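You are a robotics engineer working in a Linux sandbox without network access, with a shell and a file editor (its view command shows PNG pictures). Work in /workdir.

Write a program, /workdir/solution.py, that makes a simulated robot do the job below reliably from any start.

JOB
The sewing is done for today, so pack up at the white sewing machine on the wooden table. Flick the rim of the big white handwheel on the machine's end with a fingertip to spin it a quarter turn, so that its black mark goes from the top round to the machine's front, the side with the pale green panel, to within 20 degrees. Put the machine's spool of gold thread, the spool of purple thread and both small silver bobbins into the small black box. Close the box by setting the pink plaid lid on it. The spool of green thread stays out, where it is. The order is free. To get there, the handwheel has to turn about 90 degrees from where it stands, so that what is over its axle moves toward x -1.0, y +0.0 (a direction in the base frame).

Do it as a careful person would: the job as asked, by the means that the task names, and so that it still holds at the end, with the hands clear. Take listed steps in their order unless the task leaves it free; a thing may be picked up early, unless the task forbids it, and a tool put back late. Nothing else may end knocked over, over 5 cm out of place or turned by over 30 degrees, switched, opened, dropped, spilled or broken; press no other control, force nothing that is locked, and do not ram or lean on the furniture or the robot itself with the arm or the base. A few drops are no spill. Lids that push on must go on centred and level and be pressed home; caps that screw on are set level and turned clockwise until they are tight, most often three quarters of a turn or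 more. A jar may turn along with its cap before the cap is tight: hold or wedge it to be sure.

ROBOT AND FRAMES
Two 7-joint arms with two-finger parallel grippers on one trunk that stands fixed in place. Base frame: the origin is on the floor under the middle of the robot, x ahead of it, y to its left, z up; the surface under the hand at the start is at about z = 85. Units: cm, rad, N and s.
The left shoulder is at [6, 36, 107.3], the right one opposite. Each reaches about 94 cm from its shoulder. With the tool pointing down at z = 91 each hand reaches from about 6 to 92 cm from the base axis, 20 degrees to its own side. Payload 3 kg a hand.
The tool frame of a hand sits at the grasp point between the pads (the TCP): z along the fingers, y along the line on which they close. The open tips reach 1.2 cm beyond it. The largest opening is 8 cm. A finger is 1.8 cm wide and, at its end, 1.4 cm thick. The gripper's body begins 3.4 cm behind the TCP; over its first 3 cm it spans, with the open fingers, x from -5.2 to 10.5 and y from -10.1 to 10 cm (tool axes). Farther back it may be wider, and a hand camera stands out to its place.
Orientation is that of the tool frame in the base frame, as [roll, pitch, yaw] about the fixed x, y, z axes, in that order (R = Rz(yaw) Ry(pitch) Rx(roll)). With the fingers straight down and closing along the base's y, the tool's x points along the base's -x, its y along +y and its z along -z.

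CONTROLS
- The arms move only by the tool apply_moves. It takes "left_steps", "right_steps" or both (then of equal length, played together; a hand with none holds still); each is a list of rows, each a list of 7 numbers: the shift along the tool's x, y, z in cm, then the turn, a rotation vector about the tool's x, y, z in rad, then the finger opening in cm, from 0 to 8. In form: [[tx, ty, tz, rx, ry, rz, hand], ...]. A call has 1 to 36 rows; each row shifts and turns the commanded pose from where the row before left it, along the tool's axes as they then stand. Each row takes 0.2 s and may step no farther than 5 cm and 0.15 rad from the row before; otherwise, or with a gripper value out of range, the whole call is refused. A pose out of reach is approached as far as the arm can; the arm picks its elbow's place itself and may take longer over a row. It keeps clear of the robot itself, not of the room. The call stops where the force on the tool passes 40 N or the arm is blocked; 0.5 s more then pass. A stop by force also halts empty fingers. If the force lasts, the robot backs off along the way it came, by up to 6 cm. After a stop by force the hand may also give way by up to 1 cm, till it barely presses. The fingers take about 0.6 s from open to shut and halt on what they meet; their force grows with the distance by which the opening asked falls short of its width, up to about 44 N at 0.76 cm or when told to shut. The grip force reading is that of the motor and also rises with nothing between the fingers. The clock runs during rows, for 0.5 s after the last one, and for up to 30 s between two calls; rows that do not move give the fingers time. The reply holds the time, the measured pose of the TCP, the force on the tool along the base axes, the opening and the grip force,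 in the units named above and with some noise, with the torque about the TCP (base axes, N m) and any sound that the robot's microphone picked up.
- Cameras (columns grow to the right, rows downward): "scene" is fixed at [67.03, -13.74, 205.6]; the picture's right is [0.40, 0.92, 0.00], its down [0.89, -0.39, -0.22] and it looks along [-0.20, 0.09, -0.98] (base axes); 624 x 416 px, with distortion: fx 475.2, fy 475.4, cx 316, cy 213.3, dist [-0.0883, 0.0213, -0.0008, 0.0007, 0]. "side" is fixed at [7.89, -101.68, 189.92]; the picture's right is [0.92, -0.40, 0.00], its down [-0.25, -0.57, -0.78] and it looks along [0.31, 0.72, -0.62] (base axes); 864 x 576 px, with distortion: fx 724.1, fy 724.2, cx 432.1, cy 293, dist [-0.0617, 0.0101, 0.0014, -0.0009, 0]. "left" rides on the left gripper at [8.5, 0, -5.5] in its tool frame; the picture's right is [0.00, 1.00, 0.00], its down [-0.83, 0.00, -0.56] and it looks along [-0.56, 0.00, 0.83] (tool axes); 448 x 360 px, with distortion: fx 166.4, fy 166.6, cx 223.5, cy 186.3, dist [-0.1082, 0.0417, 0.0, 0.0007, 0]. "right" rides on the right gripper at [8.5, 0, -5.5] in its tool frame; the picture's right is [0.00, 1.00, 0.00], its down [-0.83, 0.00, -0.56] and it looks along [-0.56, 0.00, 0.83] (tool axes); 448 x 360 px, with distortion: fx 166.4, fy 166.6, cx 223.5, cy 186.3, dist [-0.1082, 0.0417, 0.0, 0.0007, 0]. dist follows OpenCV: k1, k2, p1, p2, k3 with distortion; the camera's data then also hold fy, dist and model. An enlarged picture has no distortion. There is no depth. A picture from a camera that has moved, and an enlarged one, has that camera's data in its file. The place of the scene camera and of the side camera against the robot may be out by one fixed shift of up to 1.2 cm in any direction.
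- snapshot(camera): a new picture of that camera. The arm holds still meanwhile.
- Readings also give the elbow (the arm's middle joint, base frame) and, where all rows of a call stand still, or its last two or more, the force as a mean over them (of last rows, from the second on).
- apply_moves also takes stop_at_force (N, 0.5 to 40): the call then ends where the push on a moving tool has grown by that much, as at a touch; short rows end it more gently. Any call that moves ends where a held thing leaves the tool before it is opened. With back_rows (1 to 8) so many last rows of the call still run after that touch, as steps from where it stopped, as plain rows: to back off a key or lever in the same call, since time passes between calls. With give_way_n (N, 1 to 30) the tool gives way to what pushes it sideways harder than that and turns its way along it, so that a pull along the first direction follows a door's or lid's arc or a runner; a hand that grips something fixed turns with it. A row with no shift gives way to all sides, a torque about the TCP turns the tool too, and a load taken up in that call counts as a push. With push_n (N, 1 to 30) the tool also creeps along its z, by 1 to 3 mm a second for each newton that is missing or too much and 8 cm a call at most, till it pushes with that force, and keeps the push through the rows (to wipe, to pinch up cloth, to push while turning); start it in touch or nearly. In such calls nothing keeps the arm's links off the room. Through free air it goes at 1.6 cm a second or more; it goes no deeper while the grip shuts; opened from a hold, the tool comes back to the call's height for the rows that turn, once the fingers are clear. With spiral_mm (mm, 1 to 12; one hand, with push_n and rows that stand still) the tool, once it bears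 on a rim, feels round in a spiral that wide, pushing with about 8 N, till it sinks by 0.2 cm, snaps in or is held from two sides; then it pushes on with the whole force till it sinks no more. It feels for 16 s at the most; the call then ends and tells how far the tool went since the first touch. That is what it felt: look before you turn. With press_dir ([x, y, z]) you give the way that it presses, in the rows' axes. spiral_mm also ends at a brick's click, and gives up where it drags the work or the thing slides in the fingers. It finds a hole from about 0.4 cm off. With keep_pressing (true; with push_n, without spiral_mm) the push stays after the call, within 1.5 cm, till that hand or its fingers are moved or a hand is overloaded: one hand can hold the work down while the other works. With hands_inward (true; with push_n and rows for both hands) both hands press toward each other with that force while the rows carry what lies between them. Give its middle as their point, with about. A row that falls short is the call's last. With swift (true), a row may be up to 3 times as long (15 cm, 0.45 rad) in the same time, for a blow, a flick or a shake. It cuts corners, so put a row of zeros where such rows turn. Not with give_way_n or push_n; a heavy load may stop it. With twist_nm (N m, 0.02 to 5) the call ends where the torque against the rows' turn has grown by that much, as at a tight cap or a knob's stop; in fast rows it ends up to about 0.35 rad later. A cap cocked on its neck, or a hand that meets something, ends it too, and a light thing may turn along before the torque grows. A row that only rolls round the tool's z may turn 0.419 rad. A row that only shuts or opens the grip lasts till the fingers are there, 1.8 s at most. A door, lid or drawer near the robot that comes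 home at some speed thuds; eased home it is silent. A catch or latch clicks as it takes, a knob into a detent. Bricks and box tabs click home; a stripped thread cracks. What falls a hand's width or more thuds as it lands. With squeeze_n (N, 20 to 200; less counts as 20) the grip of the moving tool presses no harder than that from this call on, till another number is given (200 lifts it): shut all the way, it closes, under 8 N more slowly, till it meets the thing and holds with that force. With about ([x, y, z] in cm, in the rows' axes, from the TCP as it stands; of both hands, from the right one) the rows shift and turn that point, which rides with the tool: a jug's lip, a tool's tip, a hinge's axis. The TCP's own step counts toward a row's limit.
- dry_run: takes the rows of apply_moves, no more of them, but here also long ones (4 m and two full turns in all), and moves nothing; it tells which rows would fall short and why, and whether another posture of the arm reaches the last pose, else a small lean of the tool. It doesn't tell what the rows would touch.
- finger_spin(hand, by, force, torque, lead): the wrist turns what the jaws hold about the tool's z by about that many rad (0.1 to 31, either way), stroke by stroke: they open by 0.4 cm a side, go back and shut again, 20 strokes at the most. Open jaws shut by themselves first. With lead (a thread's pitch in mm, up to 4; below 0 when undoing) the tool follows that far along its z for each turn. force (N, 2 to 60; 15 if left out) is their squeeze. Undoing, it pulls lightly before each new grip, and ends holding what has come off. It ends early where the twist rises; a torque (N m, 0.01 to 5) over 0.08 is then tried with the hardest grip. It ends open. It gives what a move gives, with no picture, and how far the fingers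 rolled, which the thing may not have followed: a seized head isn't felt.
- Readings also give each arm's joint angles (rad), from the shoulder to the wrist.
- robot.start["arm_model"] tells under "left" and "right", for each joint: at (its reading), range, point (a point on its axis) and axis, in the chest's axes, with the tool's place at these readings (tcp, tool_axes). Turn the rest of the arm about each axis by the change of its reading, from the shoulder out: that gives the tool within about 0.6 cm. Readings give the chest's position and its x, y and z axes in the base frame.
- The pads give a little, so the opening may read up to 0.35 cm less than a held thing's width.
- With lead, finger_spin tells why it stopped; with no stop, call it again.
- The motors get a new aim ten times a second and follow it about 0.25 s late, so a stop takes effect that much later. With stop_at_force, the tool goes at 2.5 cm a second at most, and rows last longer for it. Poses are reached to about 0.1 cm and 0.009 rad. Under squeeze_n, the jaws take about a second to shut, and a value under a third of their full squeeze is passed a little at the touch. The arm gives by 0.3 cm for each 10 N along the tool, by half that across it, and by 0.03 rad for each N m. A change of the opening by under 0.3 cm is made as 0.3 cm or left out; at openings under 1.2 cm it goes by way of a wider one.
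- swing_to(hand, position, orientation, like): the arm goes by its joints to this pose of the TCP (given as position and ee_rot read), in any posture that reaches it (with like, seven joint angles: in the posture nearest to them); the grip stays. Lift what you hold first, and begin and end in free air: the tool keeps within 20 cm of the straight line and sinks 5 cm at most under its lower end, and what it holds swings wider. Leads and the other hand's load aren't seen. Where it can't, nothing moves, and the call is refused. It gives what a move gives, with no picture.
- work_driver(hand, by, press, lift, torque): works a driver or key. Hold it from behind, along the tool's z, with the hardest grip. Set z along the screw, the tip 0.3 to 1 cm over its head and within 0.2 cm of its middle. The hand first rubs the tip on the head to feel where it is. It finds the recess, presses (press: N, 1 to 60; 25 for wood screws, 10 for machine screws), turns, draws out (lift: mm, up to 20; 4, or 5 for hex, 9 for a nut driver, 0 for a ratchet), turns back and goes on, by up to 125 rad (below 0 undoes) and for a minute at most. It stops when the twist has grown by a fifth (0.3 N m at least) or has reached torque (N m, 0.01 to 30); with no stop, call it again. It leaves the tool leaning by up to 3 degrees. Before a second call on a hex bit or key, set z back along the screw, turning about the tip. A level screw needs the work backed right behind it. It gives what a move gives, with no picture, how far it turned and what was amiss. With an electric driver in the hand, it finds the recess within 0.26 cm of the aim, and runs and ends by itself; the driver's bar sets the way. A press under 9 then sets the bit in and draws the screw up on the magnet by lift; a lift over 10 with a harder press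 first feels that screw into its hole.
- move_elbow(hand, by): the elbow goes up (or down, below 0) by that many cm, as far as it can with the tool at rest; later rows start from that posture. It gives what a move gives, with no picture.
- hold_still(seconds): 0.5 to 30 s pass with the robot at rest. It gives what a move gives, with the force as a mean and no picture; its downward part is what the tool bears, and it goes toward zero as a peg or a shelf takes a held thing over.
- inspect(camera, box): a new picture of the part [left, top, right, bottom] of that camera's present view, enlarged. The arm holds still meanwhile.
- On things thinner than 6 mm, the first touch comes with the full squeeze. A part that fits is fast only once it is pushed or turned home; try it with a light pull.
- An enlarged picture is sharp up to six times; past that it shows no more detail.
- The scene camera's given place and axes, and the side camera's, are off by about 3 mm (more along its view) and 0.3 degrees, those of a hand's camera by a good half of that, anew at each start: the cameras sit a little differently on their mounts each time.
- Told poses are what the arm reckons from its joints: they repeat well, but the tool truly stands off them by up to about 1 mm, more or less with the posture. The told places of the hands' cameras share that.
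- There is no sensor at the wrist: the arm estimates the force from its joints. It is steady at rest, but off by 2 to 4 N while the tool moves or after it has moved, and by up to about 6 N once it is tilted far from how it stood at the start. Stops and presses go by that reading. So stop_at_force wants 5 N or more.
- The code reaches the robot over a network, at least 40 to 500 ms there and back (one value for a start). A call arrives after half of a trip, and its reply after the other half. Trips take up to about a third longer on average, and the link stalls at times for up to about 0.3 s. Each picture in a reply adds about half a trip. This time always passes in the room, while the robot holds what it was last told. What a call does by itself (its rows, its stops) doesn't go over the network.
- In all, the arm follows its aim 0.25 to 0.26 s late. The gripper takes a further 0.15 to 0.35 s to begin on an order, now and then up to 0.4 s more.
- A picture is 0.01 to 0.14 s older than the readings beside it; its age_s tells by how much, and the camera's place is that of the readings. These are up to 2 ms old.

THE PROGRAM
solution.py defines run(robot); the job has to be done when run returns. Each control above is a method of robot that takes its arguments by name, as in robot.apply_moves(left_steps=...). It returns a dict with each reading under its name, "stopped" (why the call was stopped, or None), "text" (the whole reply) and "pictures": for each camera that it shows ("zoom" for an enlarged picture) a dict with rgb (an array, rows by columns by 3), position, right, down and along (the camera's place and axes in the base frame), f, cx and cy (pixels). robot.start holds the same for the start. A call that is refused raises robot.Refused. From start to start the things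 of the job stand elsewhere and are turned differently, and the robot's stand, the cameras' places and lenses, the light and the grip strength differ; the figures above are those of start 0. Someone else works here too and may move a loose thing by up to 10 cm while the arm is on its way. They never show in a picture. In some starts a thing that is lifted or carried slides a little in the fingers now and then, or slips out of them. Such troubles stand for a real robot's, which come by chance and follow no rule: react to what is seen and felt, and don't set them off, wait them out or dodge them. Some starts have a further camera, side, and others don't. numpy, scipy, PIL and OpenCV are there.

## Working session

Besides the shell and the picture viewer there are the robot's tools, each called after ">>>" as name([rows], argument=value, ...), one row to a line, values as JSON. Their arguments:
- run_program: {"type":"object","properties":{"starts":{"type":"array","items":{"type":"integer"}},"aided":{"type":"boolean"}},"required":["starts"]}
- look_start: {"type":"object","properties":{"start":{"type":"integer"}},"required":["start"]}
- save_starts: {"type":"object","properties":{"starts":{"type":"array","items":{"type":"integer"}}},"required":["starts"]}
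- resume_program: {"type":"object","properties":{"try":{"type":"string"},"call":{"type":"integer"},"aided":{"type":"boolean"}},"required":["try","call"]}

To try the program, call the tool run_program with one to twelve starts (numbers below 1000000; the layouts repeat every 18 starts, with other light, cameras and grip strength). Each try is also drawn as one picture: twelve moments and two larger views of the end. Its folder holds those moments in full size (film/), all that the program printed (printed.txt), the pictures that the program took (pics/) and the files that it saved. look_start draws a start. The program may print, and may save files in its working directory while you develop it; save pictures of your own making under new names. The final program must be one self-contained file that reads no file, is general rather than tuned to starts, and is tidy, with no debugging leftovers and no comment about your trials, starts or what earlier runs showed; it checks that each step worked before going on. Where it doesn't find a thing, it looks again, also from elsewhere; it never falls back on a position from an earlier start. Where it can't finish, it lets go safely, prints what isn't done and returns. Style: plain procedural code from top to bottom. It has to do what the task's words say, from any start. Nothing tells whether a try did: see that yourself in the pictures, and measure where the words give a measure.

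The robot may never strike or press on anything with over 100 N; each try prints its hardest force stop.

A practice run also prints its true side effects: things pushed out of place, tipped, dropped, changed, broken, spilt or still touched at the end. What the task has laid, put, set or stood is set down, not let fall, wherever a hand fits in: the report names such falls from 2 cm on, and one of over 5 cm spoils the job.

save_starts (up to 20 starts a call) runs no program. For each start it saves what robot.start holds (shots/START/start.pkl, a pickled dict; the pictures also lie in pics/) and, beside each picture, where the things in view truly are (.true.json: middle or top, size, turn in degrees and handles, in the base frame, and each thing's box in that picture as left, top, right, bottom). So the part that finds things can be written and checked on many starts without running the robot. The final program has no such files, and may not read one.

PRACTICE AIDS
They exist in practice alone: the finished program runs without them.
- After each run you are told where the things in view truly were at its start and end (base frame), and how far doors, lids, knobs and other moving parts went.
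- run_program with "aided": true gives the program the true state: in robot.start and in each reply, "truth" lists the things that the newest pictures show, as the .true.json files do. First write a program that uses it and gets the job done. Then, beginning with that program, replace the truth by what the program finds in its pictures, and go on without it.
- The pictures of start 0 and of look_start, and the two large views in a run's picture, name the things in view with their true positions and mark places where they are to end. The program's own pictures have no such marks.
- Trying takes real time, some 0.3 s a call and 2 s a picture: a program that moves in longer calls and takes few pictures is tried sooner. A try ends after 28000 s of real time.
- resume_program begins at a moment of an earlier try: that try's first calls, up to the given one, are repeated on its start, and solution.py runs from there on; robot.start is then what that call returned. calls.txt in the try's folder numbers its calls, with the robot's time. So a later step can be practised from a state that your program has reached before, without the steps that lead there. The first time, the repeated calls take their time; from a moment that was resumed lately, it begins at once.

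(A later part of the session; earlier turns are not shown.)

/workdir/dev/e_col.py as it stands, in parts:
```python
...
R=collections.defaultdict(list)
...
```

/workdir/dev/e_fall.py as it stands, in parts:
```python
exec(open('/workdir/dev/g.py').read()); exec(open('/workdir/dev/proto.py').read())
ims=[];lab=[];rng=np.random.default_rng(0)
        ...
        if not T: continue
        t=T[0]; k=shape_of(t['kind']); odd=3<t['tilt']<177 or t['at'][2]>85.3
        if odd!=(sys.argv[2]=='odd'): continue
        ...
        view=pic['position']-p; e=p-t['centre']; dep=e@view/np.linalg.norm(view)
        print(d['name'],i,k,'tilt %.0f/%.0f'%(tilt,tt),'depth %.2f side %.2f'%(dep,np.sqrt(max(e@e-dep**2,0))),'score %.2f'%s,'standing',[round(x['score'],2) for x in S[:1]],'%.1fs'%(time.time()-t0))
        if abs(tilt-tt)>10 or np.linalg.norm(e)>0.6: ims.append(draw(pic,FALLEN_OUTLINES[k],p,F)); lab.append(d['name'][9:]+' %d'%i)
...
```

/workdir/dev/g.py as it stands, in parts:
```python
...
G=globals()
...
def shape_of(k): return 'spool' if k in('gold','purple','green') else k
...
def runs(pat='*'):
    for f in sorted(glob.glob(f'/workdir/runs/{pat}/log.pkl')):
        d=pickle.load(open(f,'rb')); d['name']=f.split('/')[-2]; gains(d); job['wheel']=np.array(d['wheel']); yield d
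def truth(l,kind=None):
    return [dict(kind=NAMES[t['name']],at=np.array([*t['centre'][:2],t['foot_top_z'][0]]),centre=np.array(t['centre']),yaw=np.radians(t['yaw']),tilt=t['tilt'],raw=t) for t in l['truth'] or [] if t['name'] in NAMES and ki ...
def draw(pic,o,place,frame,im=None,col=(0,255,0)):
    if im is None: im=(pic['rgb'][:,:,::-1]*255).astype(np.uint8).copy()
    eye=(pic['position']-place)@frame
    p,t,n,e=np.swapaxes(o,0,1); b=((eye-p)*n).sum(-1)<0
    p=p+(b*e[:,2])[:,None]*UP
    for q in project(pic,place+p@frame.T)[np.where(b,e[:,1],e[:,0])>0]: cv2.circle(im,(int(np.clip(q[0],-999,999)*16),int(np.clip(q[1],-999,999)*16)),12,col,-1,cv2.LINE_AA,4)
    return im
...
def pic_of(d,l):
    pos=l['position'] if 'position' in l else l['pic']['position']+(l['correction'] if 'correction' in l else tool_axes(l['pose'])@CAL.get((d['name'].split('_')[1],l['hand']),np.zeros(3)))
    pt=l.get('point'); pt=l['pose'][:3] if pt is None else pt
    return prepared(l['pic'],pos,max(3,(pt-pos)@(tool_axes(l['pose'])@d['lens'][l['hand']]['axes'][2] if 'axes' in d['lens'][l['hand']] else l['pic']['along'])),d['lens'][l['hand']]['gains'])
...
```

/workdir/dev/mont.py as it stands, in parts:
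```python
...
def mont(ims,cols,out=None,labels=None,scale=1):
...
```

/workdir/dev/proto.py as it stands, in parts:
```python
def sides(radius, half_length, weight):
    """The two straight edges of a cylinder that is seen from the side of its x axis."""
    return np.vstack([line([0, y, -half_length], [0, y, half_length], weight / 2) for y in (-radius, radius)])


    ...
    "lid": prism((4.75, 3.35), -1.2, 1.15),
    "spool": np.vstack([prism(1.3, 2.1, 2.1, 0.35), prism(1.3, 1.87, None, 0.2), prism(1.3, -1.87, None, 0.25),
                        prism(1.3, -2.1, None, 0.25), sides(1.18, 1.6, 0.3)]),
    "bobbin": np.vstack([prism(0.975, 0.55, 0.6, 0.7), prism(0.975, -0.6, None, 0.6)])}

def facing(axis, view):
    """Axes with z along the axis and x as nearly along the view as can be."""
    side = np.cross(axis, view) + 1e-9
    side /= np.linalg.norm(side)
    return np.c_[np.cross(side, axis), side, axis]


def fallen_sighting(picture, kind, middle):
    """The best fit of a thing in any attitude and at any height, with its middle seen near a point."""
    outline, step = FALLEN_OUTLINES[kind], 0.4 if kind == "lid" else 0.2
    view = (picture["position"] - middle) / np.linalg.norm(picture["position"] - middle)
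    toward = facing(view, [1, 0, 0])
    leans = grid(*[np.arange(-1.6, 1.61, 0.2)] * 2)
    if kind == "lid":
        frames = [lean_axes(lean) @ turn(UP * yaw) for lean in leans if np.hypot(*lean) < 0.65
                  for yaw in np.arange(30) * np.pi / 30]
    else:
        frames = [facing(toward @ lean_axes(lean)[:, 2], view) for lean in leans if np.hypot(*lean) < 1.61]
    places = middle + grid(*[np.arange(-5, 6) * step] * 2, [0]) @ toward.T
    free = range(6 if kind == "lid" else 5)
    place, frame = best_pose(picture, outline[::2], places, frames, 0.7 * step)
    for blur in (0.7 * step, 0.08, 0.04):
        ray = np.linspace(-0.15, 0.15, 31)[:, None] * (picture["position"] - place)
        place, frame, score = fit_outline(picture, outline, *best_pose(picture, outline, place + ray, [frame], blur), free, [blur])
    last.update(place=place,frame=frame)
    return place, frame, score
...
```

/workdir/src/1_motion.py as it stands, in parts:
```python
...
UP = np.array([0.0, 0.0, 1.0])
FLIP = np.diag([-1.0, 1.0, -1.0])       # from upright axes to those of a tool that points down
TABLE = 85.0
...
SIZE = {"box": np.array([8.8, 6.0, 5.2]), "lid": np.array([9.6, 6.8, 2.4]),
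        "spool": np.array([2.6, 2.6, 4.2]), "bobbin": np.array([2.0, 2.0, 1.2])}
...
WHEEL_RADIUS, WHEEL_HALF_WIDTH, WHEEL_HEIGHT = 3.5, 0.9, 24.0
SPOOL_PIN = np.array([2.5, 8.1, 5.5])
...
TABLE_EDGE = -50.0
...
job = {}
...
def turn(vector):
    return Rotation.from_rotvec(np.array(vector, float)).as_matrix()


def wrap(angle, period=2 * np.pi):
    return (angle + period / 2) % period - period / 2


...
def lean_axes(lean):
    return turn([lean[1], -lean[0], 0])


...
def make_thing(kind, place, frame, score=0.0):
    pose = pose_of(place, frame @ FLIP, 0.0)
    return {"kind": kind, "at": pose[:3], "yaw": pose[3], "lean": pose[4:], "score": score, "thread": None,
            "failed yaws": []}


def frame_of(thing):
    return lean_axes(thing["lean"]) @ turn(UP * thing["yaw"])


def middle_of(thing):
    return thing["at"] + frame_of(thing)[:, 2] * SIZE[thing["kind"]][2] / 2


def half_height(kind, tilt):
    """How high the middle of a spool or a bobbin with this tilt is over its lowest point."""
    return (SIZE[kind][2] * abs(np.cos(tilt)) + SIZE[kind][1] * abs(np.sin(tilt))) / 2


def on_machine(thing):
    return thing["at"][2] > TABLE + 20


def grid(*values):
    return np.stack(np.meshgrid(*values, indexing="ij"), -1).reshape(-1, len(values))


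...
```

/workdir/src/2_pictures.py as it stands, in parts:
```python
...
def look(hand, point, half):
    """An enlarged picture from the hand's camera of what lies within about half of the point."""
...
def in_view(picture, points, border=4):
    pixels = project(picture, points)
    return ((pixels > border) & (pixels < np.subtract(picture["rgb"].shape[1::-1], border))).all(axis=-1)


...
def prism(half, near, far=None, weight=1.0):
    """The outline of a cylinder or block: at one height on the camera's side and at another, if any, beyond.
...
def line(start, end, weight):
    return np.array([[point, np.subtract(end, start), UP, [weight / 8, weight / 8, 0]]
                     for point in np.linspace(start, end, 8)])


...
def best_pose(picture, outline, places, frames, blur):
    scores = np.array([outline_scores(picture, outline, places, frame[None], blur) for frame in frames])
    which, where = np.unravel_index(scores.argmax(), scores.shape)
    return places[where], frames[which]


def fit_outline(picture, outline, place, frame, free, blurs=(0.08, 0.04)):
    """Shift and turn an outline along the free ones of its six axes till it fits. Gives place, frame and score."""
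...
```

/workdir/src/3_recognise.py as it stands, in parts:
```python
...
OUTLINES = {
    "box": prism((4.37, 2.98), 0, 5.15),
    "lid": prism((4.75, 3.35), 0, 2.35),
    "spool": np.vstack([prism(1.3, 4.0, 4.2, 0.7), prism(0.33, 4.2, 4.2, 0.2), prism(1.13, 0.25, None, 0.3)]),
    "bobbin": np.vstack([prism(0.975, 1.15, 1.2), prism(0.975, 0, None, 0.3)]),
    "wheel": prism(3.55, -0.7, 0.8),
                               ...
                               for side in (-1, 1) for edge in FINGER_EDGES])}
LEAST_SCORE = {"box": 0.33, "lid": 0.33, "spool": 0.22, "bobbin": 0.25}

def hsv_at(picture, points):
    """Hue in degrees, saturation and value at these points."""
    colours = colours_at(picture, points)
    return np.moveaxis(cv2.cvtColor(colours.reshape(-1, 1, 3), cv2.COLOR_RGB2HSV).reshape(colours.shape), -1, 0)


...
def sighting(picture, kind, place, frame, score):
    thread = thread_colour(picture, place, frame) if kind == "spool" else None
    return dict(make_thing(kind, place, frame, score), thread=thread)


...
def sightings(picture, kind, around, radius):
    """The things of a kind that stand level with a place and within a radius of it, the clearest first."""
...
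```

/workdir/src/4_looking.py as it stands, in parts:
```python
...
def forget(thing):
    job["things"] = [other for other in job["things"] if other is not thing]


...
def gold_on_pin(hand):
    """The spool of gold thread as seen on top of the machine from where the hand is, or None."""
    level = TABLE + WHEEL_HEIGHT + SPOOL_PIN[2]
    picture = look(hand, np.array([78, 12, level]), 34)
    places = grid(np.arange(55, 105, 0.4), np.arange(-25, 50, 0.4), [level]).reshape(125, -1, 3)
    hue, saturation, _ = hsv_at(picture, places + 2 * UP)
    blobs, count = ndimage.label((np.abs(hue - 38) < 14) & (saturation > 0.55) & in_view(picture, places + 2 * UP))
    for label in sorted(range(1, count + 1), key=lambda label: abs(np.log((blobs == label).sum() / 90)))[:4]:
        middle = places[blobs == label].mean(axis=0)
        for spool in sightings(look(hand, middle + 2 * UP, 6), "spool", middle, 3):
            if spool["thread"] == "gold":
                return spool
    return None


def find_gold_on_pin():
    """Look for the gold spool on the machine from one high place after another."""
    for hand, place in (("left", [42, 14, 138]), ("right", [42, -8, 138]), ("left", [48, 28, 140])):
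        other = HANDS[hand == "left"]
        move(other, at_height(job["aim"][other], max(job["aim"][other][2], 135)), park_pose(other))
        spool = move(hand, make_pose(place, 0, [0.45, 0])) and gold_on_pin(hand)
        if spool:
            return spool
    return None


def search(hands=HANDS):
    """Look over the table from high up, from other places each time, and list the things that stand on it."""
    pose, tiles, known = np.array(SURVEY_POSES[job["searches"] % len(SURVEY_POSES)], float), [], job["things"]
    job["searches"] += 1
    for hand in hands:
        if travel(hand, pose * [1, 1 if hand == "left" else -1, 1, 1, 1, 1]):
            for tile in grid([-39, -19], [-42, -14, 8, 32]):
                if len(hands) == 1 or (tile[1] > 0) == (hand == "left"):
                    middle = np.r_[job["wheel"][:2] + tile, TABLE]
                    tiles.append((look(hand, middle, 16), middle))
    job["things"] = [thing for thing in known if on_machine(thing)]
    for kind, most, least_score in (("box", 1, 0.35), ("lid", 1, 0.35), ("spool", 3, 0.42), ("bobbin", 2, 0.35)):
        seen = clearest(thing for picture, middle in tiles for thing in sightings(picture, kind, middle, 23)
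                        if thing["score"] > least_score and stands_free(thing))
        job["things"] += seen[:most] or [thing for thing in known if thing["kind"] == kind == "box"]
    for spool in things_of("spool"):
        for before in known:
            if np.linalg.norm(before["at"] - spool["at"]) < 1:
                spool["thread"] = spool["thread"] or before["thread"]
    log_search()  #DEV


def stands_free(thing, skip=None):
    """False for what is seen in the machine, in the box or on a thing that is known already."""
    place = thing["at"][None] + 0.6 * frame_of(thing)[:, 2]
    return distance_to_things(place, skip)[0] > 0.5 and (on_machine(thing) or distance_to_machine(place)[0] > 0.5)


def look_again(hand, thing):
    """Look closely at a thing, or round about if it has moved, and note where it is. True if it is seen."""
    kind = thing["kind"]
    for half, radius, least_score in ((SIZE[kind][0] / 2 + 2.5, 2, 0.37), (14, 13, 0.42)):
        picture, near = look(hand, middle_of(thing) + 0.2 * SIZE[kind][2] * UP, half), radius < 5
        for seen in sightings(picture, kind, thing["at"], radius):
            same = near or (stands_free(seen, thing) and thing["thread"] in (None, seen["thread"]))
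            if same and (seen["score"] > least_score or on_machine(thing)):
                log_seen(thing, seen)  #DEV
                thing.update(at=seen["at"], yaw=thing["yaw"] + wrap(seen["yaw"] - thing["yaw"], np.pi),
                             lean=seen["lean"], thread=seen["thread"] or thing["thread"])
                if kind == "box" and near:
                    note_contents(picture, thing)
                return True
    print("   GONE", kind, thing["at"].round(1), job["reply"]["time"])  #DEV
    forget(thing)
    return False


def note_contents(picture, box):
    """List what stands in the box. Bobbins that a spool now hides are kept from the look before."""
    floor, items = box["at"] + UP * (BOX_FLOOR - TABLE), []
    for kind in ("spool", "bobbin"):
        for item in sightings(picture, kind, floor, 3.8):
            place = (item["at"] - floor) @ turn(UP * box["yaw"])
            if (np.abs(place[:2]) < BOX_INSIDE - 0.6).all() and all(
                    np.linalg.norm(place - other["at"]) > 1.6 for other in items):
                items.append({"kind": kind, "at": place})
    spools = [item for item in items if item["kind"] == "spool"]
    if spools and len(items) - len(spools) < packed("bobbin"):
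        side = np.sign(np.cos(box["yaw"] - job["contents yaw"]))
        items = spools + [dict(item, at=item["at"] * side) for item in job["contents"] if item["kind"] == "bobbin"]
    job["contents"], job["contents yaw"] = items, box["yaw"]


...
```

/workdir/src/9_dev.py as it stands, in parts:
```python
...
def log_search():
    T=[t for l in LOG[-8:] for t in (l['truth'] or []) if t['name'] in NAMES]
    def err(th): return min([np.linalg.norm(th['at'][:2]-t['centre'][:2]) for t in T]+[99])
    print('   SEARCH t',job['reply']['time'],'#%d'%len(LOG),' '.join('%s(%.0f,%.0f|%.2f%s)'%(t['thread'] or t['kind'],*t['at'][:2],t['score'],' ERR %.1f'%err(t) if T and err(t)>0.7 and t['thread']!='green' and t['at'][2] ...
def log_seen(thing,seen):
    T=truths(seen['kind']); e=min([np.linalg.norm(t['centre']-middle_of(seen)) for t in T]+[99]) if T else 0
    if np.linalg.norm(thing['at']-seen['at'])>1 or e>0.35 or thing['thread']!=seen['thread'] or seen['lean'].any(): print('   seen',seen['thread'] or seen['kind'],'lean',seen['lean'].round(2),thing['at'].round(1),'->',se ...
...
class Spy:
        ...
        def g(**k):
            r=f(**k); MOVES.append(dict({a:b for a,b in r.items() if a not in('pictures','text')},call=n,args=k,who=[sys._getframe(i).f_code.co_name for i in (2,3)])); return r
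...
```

View /workdir/v/a.png

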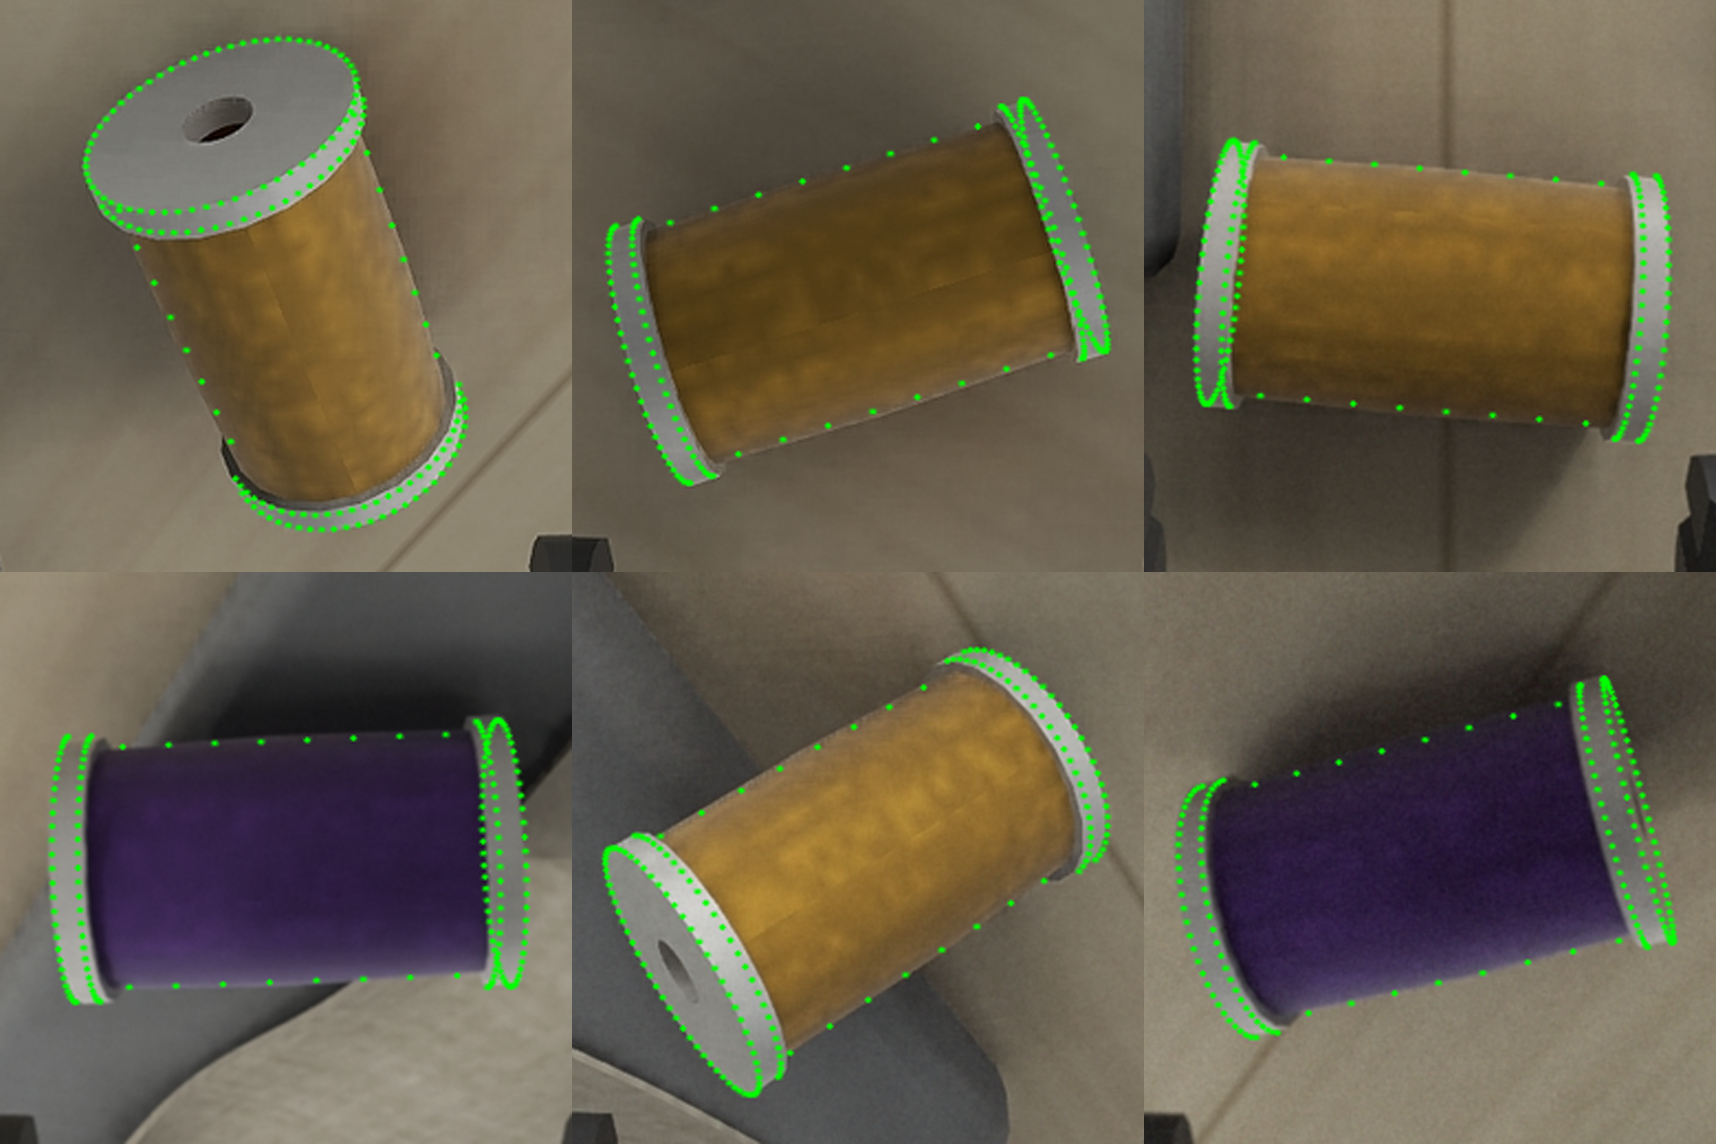

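```bash
cd /workdir && python - <<'EOF'
s=open('dev/proto.py').read()
a=s.index('    "spool": np.vstack'); b=s.index('    "bobbin": np')
s=s[:a]+'''    "spool": np.vstack([prism(1.3, 2.1, 2.1, 0.4), prism(1.3, 1.8, None, 0.25), prism(1.15, -1.8, None, 0.25),
                        prism(1.3, -2.1, None, 0.3), sides(1.15, 1.5, 0.3)]),
'''+s[b:]
s=s.replace('''        ray = np.linspace(-0.15, 0.15, 31)[:, None] * (picture["position"] - place)
''','''        view, above = picture["position"] - place, place[2] - half_height(kind, np.arccos(np.clip(frame[2, 2], -1, 1))) - TABLE
        ray = (np.arange(0, 2.6, 0.1) - above)[:, None] * view / view[2]
''')
open('dev/proto.py','w').write(s)
s=open('dev/e_fall.py').read()
s=s.replace("t['at'][2]>85.3","t['at'][2]>85.6").replace("[round(x['score'],2) for","[float(round(x['score'],2)) for")
open('dev/e_fall.py','w').write(s)
EOF
python dev/e_fall.py '024*' odd
```

```text
024_start37 64 spool tilt 90/90 depth 0.08 side 0.09 score 0.52 standing [] 3.7s
024_start37 65 spool tilt 90/90 depth -0.00 side 0.07 score 0.54 standing [] 1.6s
024_start37 66 spool tilt 83/90 depth -0.05 side 0.02 score 0.52 standing [] 1.5s
024_start37 67 spool tilt 88/90 depth -0.03 side 0.10 score 0.56 standing [] 1.4s
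024_start37 68 spool tilt 88/90 depth 0.12 side 0.07 score 0.58 standing [] 1.4s
024_start37 69 spool tilt 79/90 depth 0.05 side 0.24 score 0.41 standing [] 1.5s
024_start37 70 spool tilt 89/90 depth 0.06 side 0.05 score 0.64 standing [] 1.4s
024_start37 71 spool tilt 82/90 depth 0.26 side 0.10 score 0.54 standing [] 1.4s
024_start40 60 spool tilt 90/90 depth 0.05 side 0.05 score 0.58 standing [] 1.5s
024_start40 61 spool tilt 90/90 depth 0.00 side 0.01 score 0.53 standing [] 1.5s
024_start40 62 spool tilt 89/90 depth 0.01 side 0.06 score 0.55 standing [] 1.5s
024_start40 63 spool tilt 87/90 depth -0.04 side 0.03 score 0.60 standing [] 1.6s
024_start45 58 spool tilt 90/90 depth -0.04 side 0.15 score 0.56 standing [] 1.5s
024_start45 59 spool tilt 85/90 depth 0.16 side 0.14 score 0.48 standing [] 1.5s
024_start45 60 spool tilt 86/90 depth 0.14 side 0.01 score 0.54 standing [] 1.6s
024_start45 61 spool tilt 81/90 depth 0.27 side 0.17 score 0.52 standing [] 2.0s
024_start45 62 spool tilt 85/89 depth -1.24 side 0.27 score 0.50 standing [] 2.6s
024_start45 63 spool tilt 83/89 depth -0.81 side 0.09 score 0.40 standing [] 3.1s
024_start45 64 spool tilt 89/89 depth -0.10 side 0.03 score 0.59 standing [] 1.9s
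024_start45 65 spool tilt 81/89 depth 0.21 side 0.09 score 0.53 standing [] 2.0s
024_start47 99 spool tilt 47/53 depth 0.23 side 0.03 score 0.61 standing [] 2.1s
024_start47 100 spool tilt 47/53 depth 0.01 side 0.06 score 0.57 standing [] 2.2s
024_start47 101 spool tilt 45/53 depth 0.12 side 0.02 score 0.59 standing [] 2.0s
024_start47 102 spool tilt 53/53 depth -0.01 side 0.04 score 0.60 standing [] 2.4s
024_start47 103 spool tilt 89/90 depth 0.03 side 0.05 score 0.61 standing [] 2.5s
024_start47 104 spool tilt 80/90 depth 0.53 side 0.31 score 0.41 standing [] 2.5s
024_start47 105 spool tilt 85/90 depth -0.35 side 0.08 score 0.56 standing [] 2.9s
024_start47 106 spool tilt 86/90 depth -0.04 side 0.05 score 0.63 standing [] 2.3s
```

```bash
cd /workdir && python - <<'EOF'
s=open('dev/proto.py').read()
a=s.index('    leans = grid'); 
s=s[:a]+'''    leans = grid(*[np.arange(-6, 7) * 0.25] * 2)
    if kind == "lid":
        frames = [lean_axes(lean) @ turn(UP * yaw) for lean in leans if np.hypot(*lean) < 0.6
                  for yaw in np.arange(30) * np.pi / 30]
    else:
        frames = [facing(toward @ lean_axes(lean)[:, 2], view) for lean in leans if np.hypot(*lean) < 1.6]
    places = middle + grid(*[np.arange(-5, 6) * step] * 2, [0]) @ toward.T
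    free = range(6 if kind == "lid" else 5)
    place, frame = best_pose(picture, outline[::3], places, frames, 0.7 * step)
    view, fits = picture["position"] - place, []
    lowest = place[2] - half_height(kind, np.arccos(np.clip(frame[2, 2], -1, 1)))
    for level in TABLE + np.arange(0, 2.5, 0.8):
        start = place + view * (level - lowest) / view[2]
        start, axes, _ = fit_outline(picture, outline, start, frame, [a for a in free], [0.7 * step])
        fits.append(fit_outline(picture, outline, start, axes, free, [0.06]))
    fits=[f for f in fits if f[0][2] - half_height(kind, np.arccos(np.clip(f[1][2, 2], -1, 1)))>TABLE-0.5] or fits
    place,frame,_=max(fits,key=lambda f:f[2])
    return fit_outline(picture, outline, place, frame, free, [0.06,0.04])
'''
open('dev/proto.py','w').write(s)
EOF
python dev/e_fall.py '024_start4[57]' odd;  python dev/e_fall.py '023_start1' odd
```

```text
024_start45 58 spool tilt 90/90 depth 0.00 side 0.15 score 0.56 standing [] 1.4s
024_start45 59 spool tilt 85/90 depth 0.15 side 0.14 score 0.48 standing [] 1.5s
024_start45 60 spool tilt 86/90 depth 0.14 side 0.01 score 0.54 standing [] 1.2s
024_start45 61 spool tilt 89/90 depth 0.02 side 0.04 score 0.56 standing [] 1.3s
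024_start45 62 spool tilt 85/89 depth 0.21 side 0.12 score 0.60 standing [] 1.2s
024_start45 63 spool tilt 89/89 depth 0.00 side 0.02 score 0.55 standing [] 1.5s
024_start45 64 spool tilt 88/89 depth -0.14 side 0.04 score 0.60 standing [] 1.3s
024_start45 65 spool tilt 89/89 depth -0.02 side 0.05 score 0.63 standing [] 1.4s
024_start47 99 spool tilt 47/53 depth 0.24 side 0.03 score 0.61 standing [] 1.4s
024_start47 100 spool tilt 53/53 depth 0.01 side 0.02 score 0.64 standing [] 1.6s
024_start47 101 spool tilt 45/53 depth 0.10 side 0.02 score 0.59 standing [] 1.4s
024_start47 102 spool tilt 53/53 depth 0.00 side 0.04 score 0.60 standing [] 1.7s
024_start47 103 spool tilt 89/90 depth 0.01 side 0.05 score 0.61 standing [] 1.6s
024_start47 104 spool tilt 90/90 depth 0.06 side 0.02 score 0.53 standing [] 1.5s
024_start47 105 spool tilt 90/90 depth 0.04 side 0.02 score 0.57 standing [] 1.4s
024_start47 106 spool tilt 76/90 depth 0.19 side 0.16 score 0.48 standing [] 1.4s
023_start1 43 bobbin tilt 68/54 depth 0.45 side 0.60 score 0.34 standing [] 1.1s
023_start1 44 bobbin tilt 69/54 depth 0.66 side 0.26 score 0.31 standing [] 0.8s
023_start1 89 bobbin tilt 69/54 depth -0.51 side 0.25 score 0.38 standing [] 1.0s
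023_start1 90 bobbin tilt 69/54 depth 0.82 side 0.35 score 0.32 standing [] 0.7s
023_start1 99 bobbin tilt 69/54 depth -0.43 side 0.24 score 0.38 standing [] 0.9s
023_start1 100 bobbin tilt 72/54 depth 0.26 side 0.38 score 0.33 standing [] 0.7s
023_start1 117 bobbin tilt 29/54 depth 0.07 side 0.27 score 0.37 standing [0.38] 1.1s
023_start1 118 bobbin tilt 50/54 depth 0.23 side 0.13 score 0.51 standing [0.38] 1.0s
023_start1 119 bobbin tilt 69/54 depth -0.12 side 0.69 score 0.34 standing [] 0.8s
023_start1 120 bobbin tilt 72/54 depth 0.35 side 0.25 score 0.29 standing [] 0.7s
023_start1 129 bobbin tilt 68/54 depth 0.84 side 0.82 score 0.34 standing [] 0.9s
023_start1 130 bobbin tilt 71/54 depth 1.01 side 0.35 score 0.34 standing [] 0.7s
023_start1 147 bobbin tilt 28/54 depth -0.20 side 0.30 score 0.37 standing [0.37] 1.0s
023_start1 148 bobbin tilt 50/54 depth 0.09 side 0.10 score 0.52 standing [0.39] 1.2s
```

View /workdir/v/a.png

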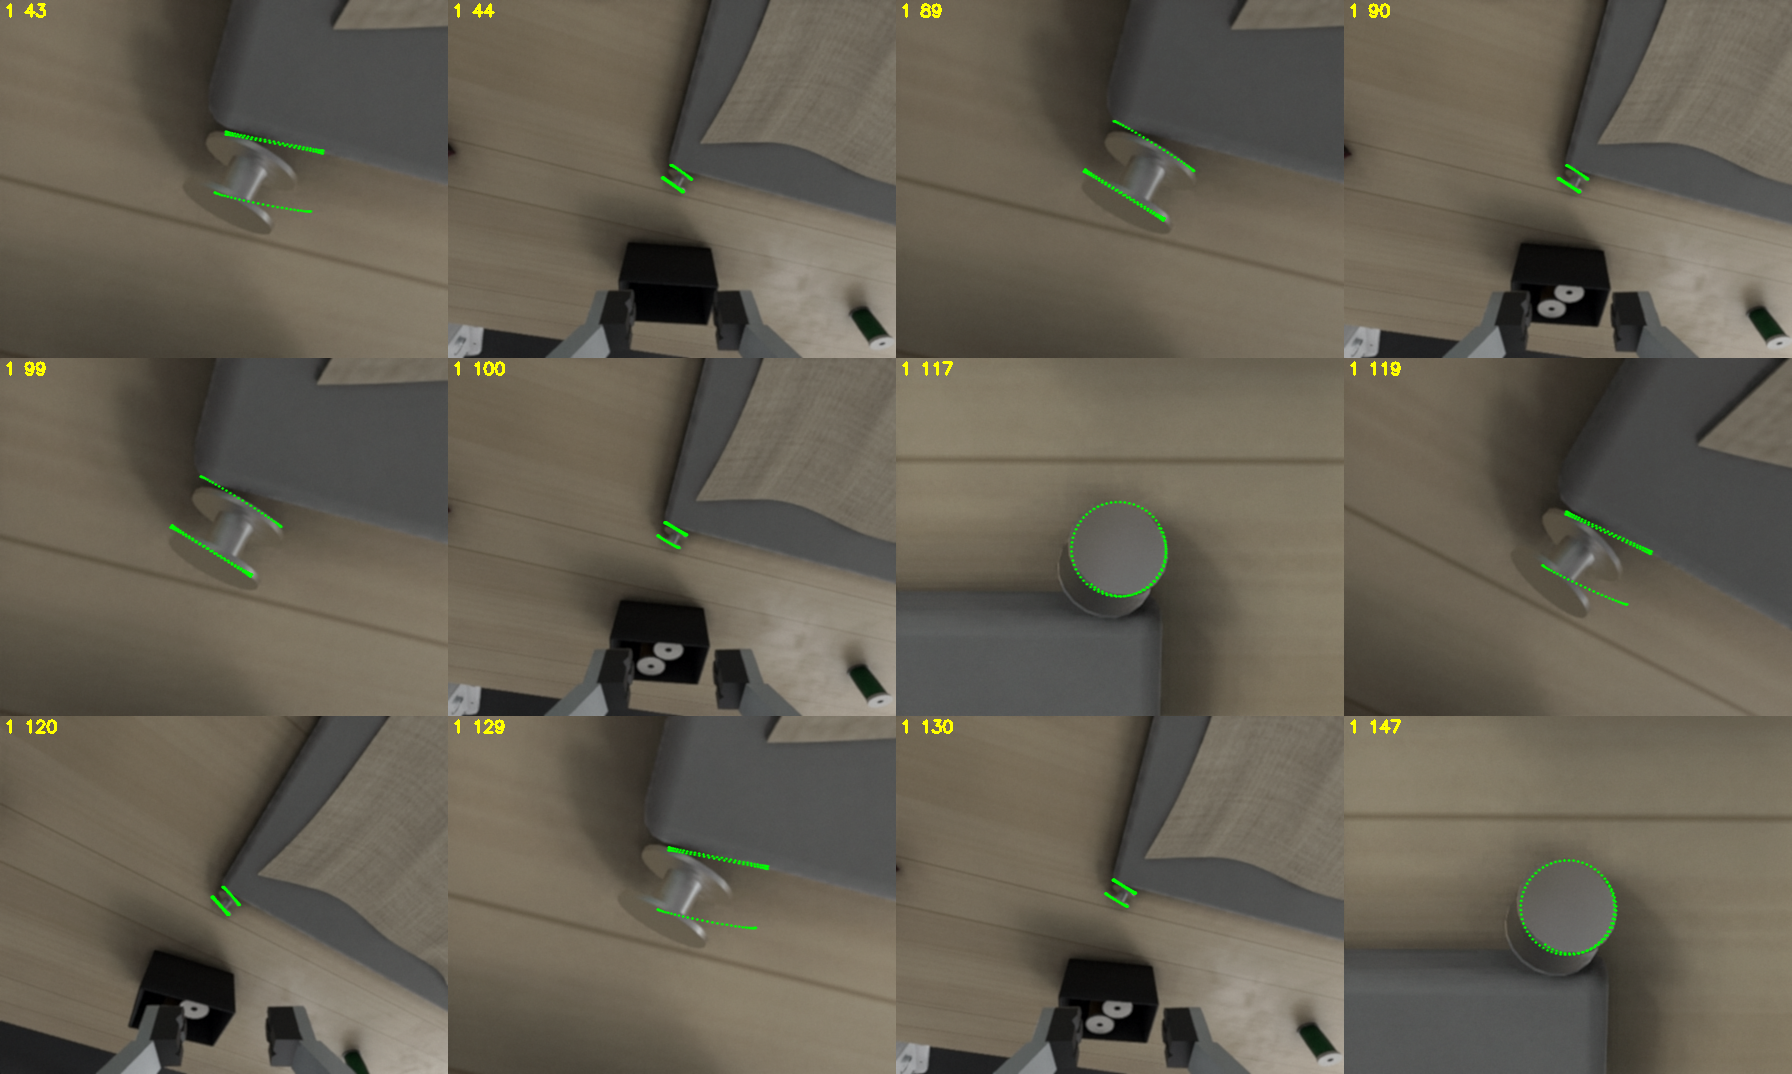

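```bash
cd /workdir && python - <<'EOF'
def sub(f,a,b):
    s=open(f).read(); assert s.count(a)==1,(f,a,s.count(a))
    open(f,'w').write(s.replace(a,b))
def between(f,a,b,new):
    s=open(f).read(); i=s.index(a); j=s.index(b,i) if b else len(s); open(f,'w').write(s[:i]+new+s[j:])
f='src/1_motion.py'
sub(f,'"score": score, "thread": None,\n            "failed yaws": []}','"score": score, "thread": None}')
sub(f,'''    """How high the middle of a spool or a bobbin with this tilt is over its lowest point."""''','''    """About how high the middle of a thing with this tilt is over its lowest point."""''')
sub(f,'''def half_height(''','''def tilt_of(frame):
    return np.arctan2(np.hypot(*frame[:2, 2]), abs(frame[2, 2]))


def half_height(''')
f='src/3_recognise.py'
sub(f,'''LEAST_SCORE =''','''FALLEN_OUTLINES = {     # round the thing's middle; the spool's is for a camera on the side of its x and z axes
    "lid": prism((4.75, 3.35), -1.2, 1.15),
    "spool": np.vstack([prism(1.3, 2.1, 2.1, 0.4), prism(1.3, 1.8, None, 0.25), prism(1.15, -1.8, None, 0.25),
                        prism(1.3, -2.1, None, 0.3), *[line([0, y, -1.5], [0, y, 1.5], 0.15) for y in (-1.15, 1.15)]]),
    "bobbin": np.vstack([prism(0.975, 0.55, 0.6), prism(0.975, -0.6, None, 0.3)])}
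COLOURS = {             # the kind of thing, its lowest and highest hue, its least saturation and its area as seen
    "gold": ("spool", 24, 52, 0.55, 10), "purple": ("spool", 245, 300, 0.3, 10), "pink": ("lid", 326, 360, 0.35, 60)}
LEAST_SCORE =''')
s=open(f).read()
s+='''

def patches(picture, colour, around, radius):
    """The middles of the patches of a colour that lie level with a place and within a radius of it."""
    _, low, high, least, area = COLOURS[colour]
    steps = np.arange(-radius, radius, 0.3)
    places = around + grid(steps, steps, [0]).reshape(len(steps), -1, 3)
    hue, saturation, value = hsv_at(picture, places)
    mask = (hue > low) & (hue < high) & (saturation > least) & (value > 0.06) & in_view(picture, places)
    mask = ndimage.binary_closing(np.pad(ndimage.binary_opening(mask), 4), iterations=4)[4:-4, 4:-4]
    labels, count = ndimage.label(mask)
    blobs = [places[labels == label] for label in range(1, count + 1)]
    misfits = [abs(np.log(len(blob) * 0.3 ** 2 / area)) for blob in blobs]
    return [blobs[index].mean(axis=0) for index in np.argsort(misfits) if misfits[index] < 1.4]


def facing(axis, view):
    """Axes with z along the axis and x as nearly along the view as can be."""
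    side = np.cross(axis, view) + 1e-9
    side /= np.linalg.norm(side)
    return np.c_[np.cross(side, axis), side, axis]


def fallen_sighting(picture, kind, middle):
    """The best fit for a thing seen near this point that may be tipped or lie on something low, or None."""
    outline, step = FALLEN_OUTLINES[kind], 0.4 if kind == "lid" else 0.2
    view = (picture["position"] - middle) / np.linalg.norm(picture["position"] - middle)
    toward, leans = facing(view, [1, 0, 0]), grid(*[np.arange(-6, 7) * 0.25] * 2)
    frames, free = [np.eye(3)], range(3)
    if kind == "lid":
        frames, free = [lean_axes(lean) @ turn(UP * yaw) for lean in leans if np.hypot(*lean) < 0.8
                        for yaw in np.arange(30) * np.pi / 30], range(6)
    elif kind == "spool":
        frames, free = [facing(toward @ lean_axes(lean)[:, 2], view) for lean in leans if np.hypot(*lean) < 1.6], range(5)
    places = middle + grid(*[np.arange(-5, 6) * step] * 2, [0]) @ toward.T
    place, frame = best_pose(picture, outline[::3], places, frames, 0.7 * step)

    def raised(place, frame, height):
        """The place on the same line of sight at which the thing's lowest point is so high over the table."""
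        ray = picture["position"] - place
        return place + ray * (TABLE + height + half_height(kind, tilt_of(frame)) - place[2]) / ray[2]

    fits = [fit_outline(picture, outline, raised(place, frame, height), frame, free, (0.7 * step, 0.06, 0.04))
            for height in np.arange(0, 6 if kind == "lid" else 2.5, 0.8)]
    place, frame, score = max(fits, key=lambda fit: fit[2] * (fit[0][2] > raised(*fit[:2], -0.8)[2]))
    frame = frame if frame[2, 2] > 0 else frame @ FLIP
    if tilt_of(frame) < (0.06 if kind == "lid" else 0.2):
        frame = turn(UP * make_thing(kind, place, frame)["yaw"])
    elif tilt_of(frame) > 1.3:
        frame = facing(frame[:, 2] * [1, 1, 0] / np.hypot(*frame[:2, 2]), view)
    if place[2] < raised(place, frame, 0.6)[2]:
        place = raised(place, frame, 0)
    return sighting(picture, kind, place - frame[:, 2] * SIZE[kind][2] / 2, frame, score)
'''
s=s.replace("lie on something low, or None.","lie on something low.")
open(f,'w').write(s)
f='src/4_looking.py'
between(f,'    level = TABLE + WHEEL_HEIGHT','def find_gold_on_pin','''    around = np.array([80, 12, TABLE + WHEEL_HEIGHT + SPOOL_PIN[2] + 2])
    for middle in patches(look(hand, around, 34), "gold", around, 32)[:4]:
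        for spool in sightings(look(hand, middle, 6), "spool", middle - 2 * UP, 3):
            if spool["thread"] == "gold":
                return spool
    return None


''')
sub(f,'''    log_search()  #DEV
''','''    for picture, middle in tiles:
        note_fallen(picture, middle)
    log_search()  #DEV


def note_fallen(picture, around):
    """List the spools and the lid that show only by their colours, as standing until a closer look."""
    for colour, (kind, *_) in COLOURS.items():
        for middle in patches(picture, colour, around + 1.3 * UP, 23):
            listed = any(colour == thing["thread"] or kind == thing["kind"] == "lid" for thing in job["things"])
            thing = make_thing(kind, middle - 1.3 * UP, np.eye(3))
            if not listed and middle[0] > job["wheel"][0] + TABLE_EDGE and (kind == "lid" or stands_free(thing)):
                job["things"].append(dict(thing, thread=colour if kind == "spool" else None))
''')
between(f,'def look_again','def note_contents','''def close_sightings(picture, thing):
    """What a close look shows of a thing: standing where it was, or else in whatever way it has fallen."""
    kind, middle = thing["kind"], middle_of(thing)
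    seen = sightings(picture, kind, thing["at"] if on_machine(thing) else np.r_[middle[:2], TABLE], 2)
    if kind == "box" or on_machine(thing) or (seen and seen[0]["score"] > 0.5):
        return seen
    middles = [middle] if kind == "bobbin" else patches(picture, thing["thread"] or "pink", middle, SIZE[kind][0])
    fallen = [fallen_sighting(picture, kind, middle) for middle in middles[:1]]
    least = max(0.42, seen[0]["score"] + 0.05 if seen else 0)
    return [other for other in fallen if other["score"] > least] + seen


def look_again(hand, thing):
    """Look closely at a thing, or round about if it has moved, and note where it is. True if it is seen."""
    kind, aim = thing["kind"], middle_of(thing) + 0.2 * SIZE[thing["kind"]][2] * UP
    picture = look(hand, aim, SIZE[kind][0] / 2 + 2.5)
    found = [seen for seen in close_sightings(picture, thing) if seen["score"] > 0.37 or on_machine(thing)]
    if found and kind == "box":
        note_contents(picture, dict(found[0], yaw=thing["yaw"] + wrap(found[0]["yaw"] - thing["yaw"], np.pi)))
    if not found and not on_machine(thing):
        found = [seen for seen in sightings(look(hand, aim, 14), kind, np.r_[aim[:2], TABLE], 13)
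                 if seen["score"] > 0.42 and stands_free(seen, thing) and thing["thread"] in (None, seen["thread"])]
    if not found:
        print("   GONE", kind, thing["at"].round(1), job["reply"]["time"])  #DEV
        forget(thing)
        return False
    log_seen(thing, found[0])  #DEV
    thing.update(found[0], yaw=thing["yaw"] + wrap(found[0]["yaw"] - thing["yaw"], np.pi),
                 thread=found[0]["thread"] or thing["thread"])
    return True


''')
sub(f,'''patches(picture, thing["thread"] or "pink", middle, SIZE[kind][0])
    fallen = [fallen_sighting(picture, kind, middle) for middle in middles[:1]]''','''[
        patch for colour in COLOURS if COLOURS[colour][0] == kind for patch in patches(picture, colour, middle, SIZE[kind][0])]
    fallen = [fallen_sighting(picture, kind, patch) for patch in middles[:1]]''')
EOF
cat > dev/e_fall.py <<'EOF'
exec(open('/workdir/dev/g.py').read())
ims=[];lab=[];rng=np.random.default_rng(0); R=collections.defaultdict(list)
for d in runs(sys.argv[1]):
    for i,l in enumerate(d['log']):
        if l['tag'] not in('close_look','look_again'): continue
        T=[t for t in truth(l) if np.linalg.norm(t['centre']-l['point'])<2.2 and t['centre'][2]<100 and not 85.3<t['at'][2]<85.5]
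        if not T: continue
        t=T[0]; k=shape_of(t['kind']); tt=min(t['tilt'],180-t['tilt']); odd=tt>3 or t['at'][2]>85.3
        pic=pic_of(d,l)
        if pic['f']/np.linalg.norm(pic['position']-t['centre'])*(SIZE[k][0]/2+2.5)<120: continue
        if sys.argv[2]!='all' and odd!=(sys.argv[2]=='odd'): continue
        t0=time.time()
        guess=np.r_[t['centre'][:2]+rng.uniform(-.5,.5,2),85]
        S=[s for s in close_sightings(pic,make_thing(k,guess,np.eye(3))) if s['score']>0.37]
        if not S: print('MISS',d['name'],i,k,tt); ims.append(pic['rgb'][:,:,::-1]*255); lab.append(d['name'][9:]+' %d'%i); continue
        s=S[0]; tilt=np.degrees(tilt_of(frame_of(s))); e=np.linalg.norm(middle_of(s)-t['centre'])
        R[k,odd].append([e,abs(tilt-tt),s['score'],time.time()-t0])
        if abs(tilt-tt)>10 or e>0.4 or s['thread'] not in (None,t['kind']):
            print('BAD',d['name'],i,k,s['thread'],'tilt %.0f/%.0f'%(tilt,tt),'err %.2f score %.2f'%(e,s['score']))
            ims.append(draw(pic,OUTLINES[k],s['at'],frame_of(s))); lab.append(d['name'][9:]+' %d'%i)
for k,v in R.items(): print(k,len(v),'median',np.median(v,0),'max',np.max(v,0),'min',np.min(v,0))
if ims: mont([i.astype(np.uint8) for i in ims[:12]],4,'v/a.png',lab)
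EOF
cat > dev/e_survey.py <<'EOF'
exec(open('/workdir/dev/g.py').read())
for d in runs(sys.argv[1]):
  A=[l for l in d['log'] if l['tag'] in('search','survey')]
  for n in range(0,len(A) if len(sys.argv)>2 else 8,8):
    L=A[n:n+8]; P=[pic_of(d,l) for l in L]
    T=list({tuple(t['centre']):t for l in L for t in truth(l)}.values()); it=iter(P)
    G['look']=lambda *a: next(it); G['travel']=lambda *a: True; job['searches']=0; job['things']=[]
    job['wheel']=np.r_[L[0]['point'][:2]-[-39,8],109.] if L[0]['tag']=='search' else job['wheel']
    t0=time.time(); search()
    def err(th): return min([np.linalg.norm(th['at'][:2]-t['centre'][:2]) for t in T]+[99])
    miss=[t['kind']+'/%d'%t['tilt'] for t in T if 84<t['at'][2]<100 and not 85.3<t['at'][2]<85.5 and min(np.linalg.norm(th['at'][:2]-t['centre'][:2]) for th in job['things'])>1.5]
    print(d['name'],' '.join('%s(%.2f%s)'%(t['thread'] or t['kind'],t['score'],'|%.1f'%err(t) if t['thread']!='green' and err(t)>0.7 else '') for t in job['things']),'MISS '*bool(miss),*miss)
EOF
(python dev/e_fall.py '02[34]*' all > /tmp/a.txt 2>&1 &) ; python dev/e_survey.py '024*' all; python dev/e_survey.py '02[23]*'; sleep 20; cat /tmp/a.txt
```

```text
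024_start37 box(0.57) lid(0.48) purple(0.72) green(0.67) bobbin(0.64) bobbin(0.53) 
024_start37 box(0.58) lid(0.56) green(0.65) bobbin(0.65) bobbin(0.58) gold(0.00) purple(0.00) 
024_start37 box(0.61) lid(0.47) green(0.65) bobbin(0.60) bobbin(0.50) gold(0.00) purple(0.00) 
024_start37 box(0.55) lid(0.46) green(0.68) bobbin(0.67) bobbin(0.55) gold(0.00) purple(0.00) 
024_start40 box(0.50) lid(0.52) green(0.64) spool(0.65) bobbin(0.61) bobbin(0.46) 
024_start40 box(0.40) lid(0.50) green(0.61) bobbin(0.58) bobbin(0.51) gold(0.00) 
024_start40 box(0.59) lid(0.48) green(0.63) bobbin(0.62) bobbin(0.57) gold(0.00) 
024_start40 box(0.51) lid(0.49) green(0.64) bobbin(0.60) bobbin(0.55) gold(0.00) 
024_start45 box(0.62) lid(0.50) purple(0.67) green(0.64) bobbin(0.56) bobbin(0.51) 
024_start45 box(0.54) lid(0.59) green(0.64) bobbin(0.52) bobbin(0.49) gold(0.00) purple(0.00|0.9) 
024_start45 box(0.56) lid(0.53) green(0.61) bobbin(0.55) bobbin(0.36|1.6) gold(0.00|1.1) purple(0.00) MISS  bobbin/0
024_start45 box(0.60) lid(0.51) green(0.64) bobbin(0.57) bobbin(0.43) gold(0.00|0.9) purple(0.00|1.4) 
024_start47 box(0.59) lid(0.54) green(0.68) spool(0.68) bobbin(0.46) bobbin(0.43) 
024_start47 box(0.61) lid(0.49) purple(0.69) spool(0.70|9.6) bobbin(0.59) bobbin(0.40) 
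024_start47 box(0.63) lid(0.52) green(0.66) bobbin(0.52) gold(0.00) purple(0.00) 
024_start47 box(0.60) lid(0.55) green(0.66) bobbin(0.55) gold(0.00|0.9) purple(0.00) 
024_start47 box(0.61) lid(0.48) spool(0.68|9.8) bobbin(0.61) gold(0.00) purple(0.00) 
024_start47 box(0.64) lid(0.48) green(0.66) bobbin(0.52) gold(0.00) purple(0.00) 
024_start47 box(0.60) lid(0.55) green(0.66) bobbin(0.56) gold(0.00) purple(0.00) 
024_start47 box(0.60) lid(0.50) spool(0.68|9.8) bobbin(0.60) gold(0.00) purple(0.00) 
Still running in the background as job /tmp/bash_jobs.1000/05c714c3567c (pid 4958).
```

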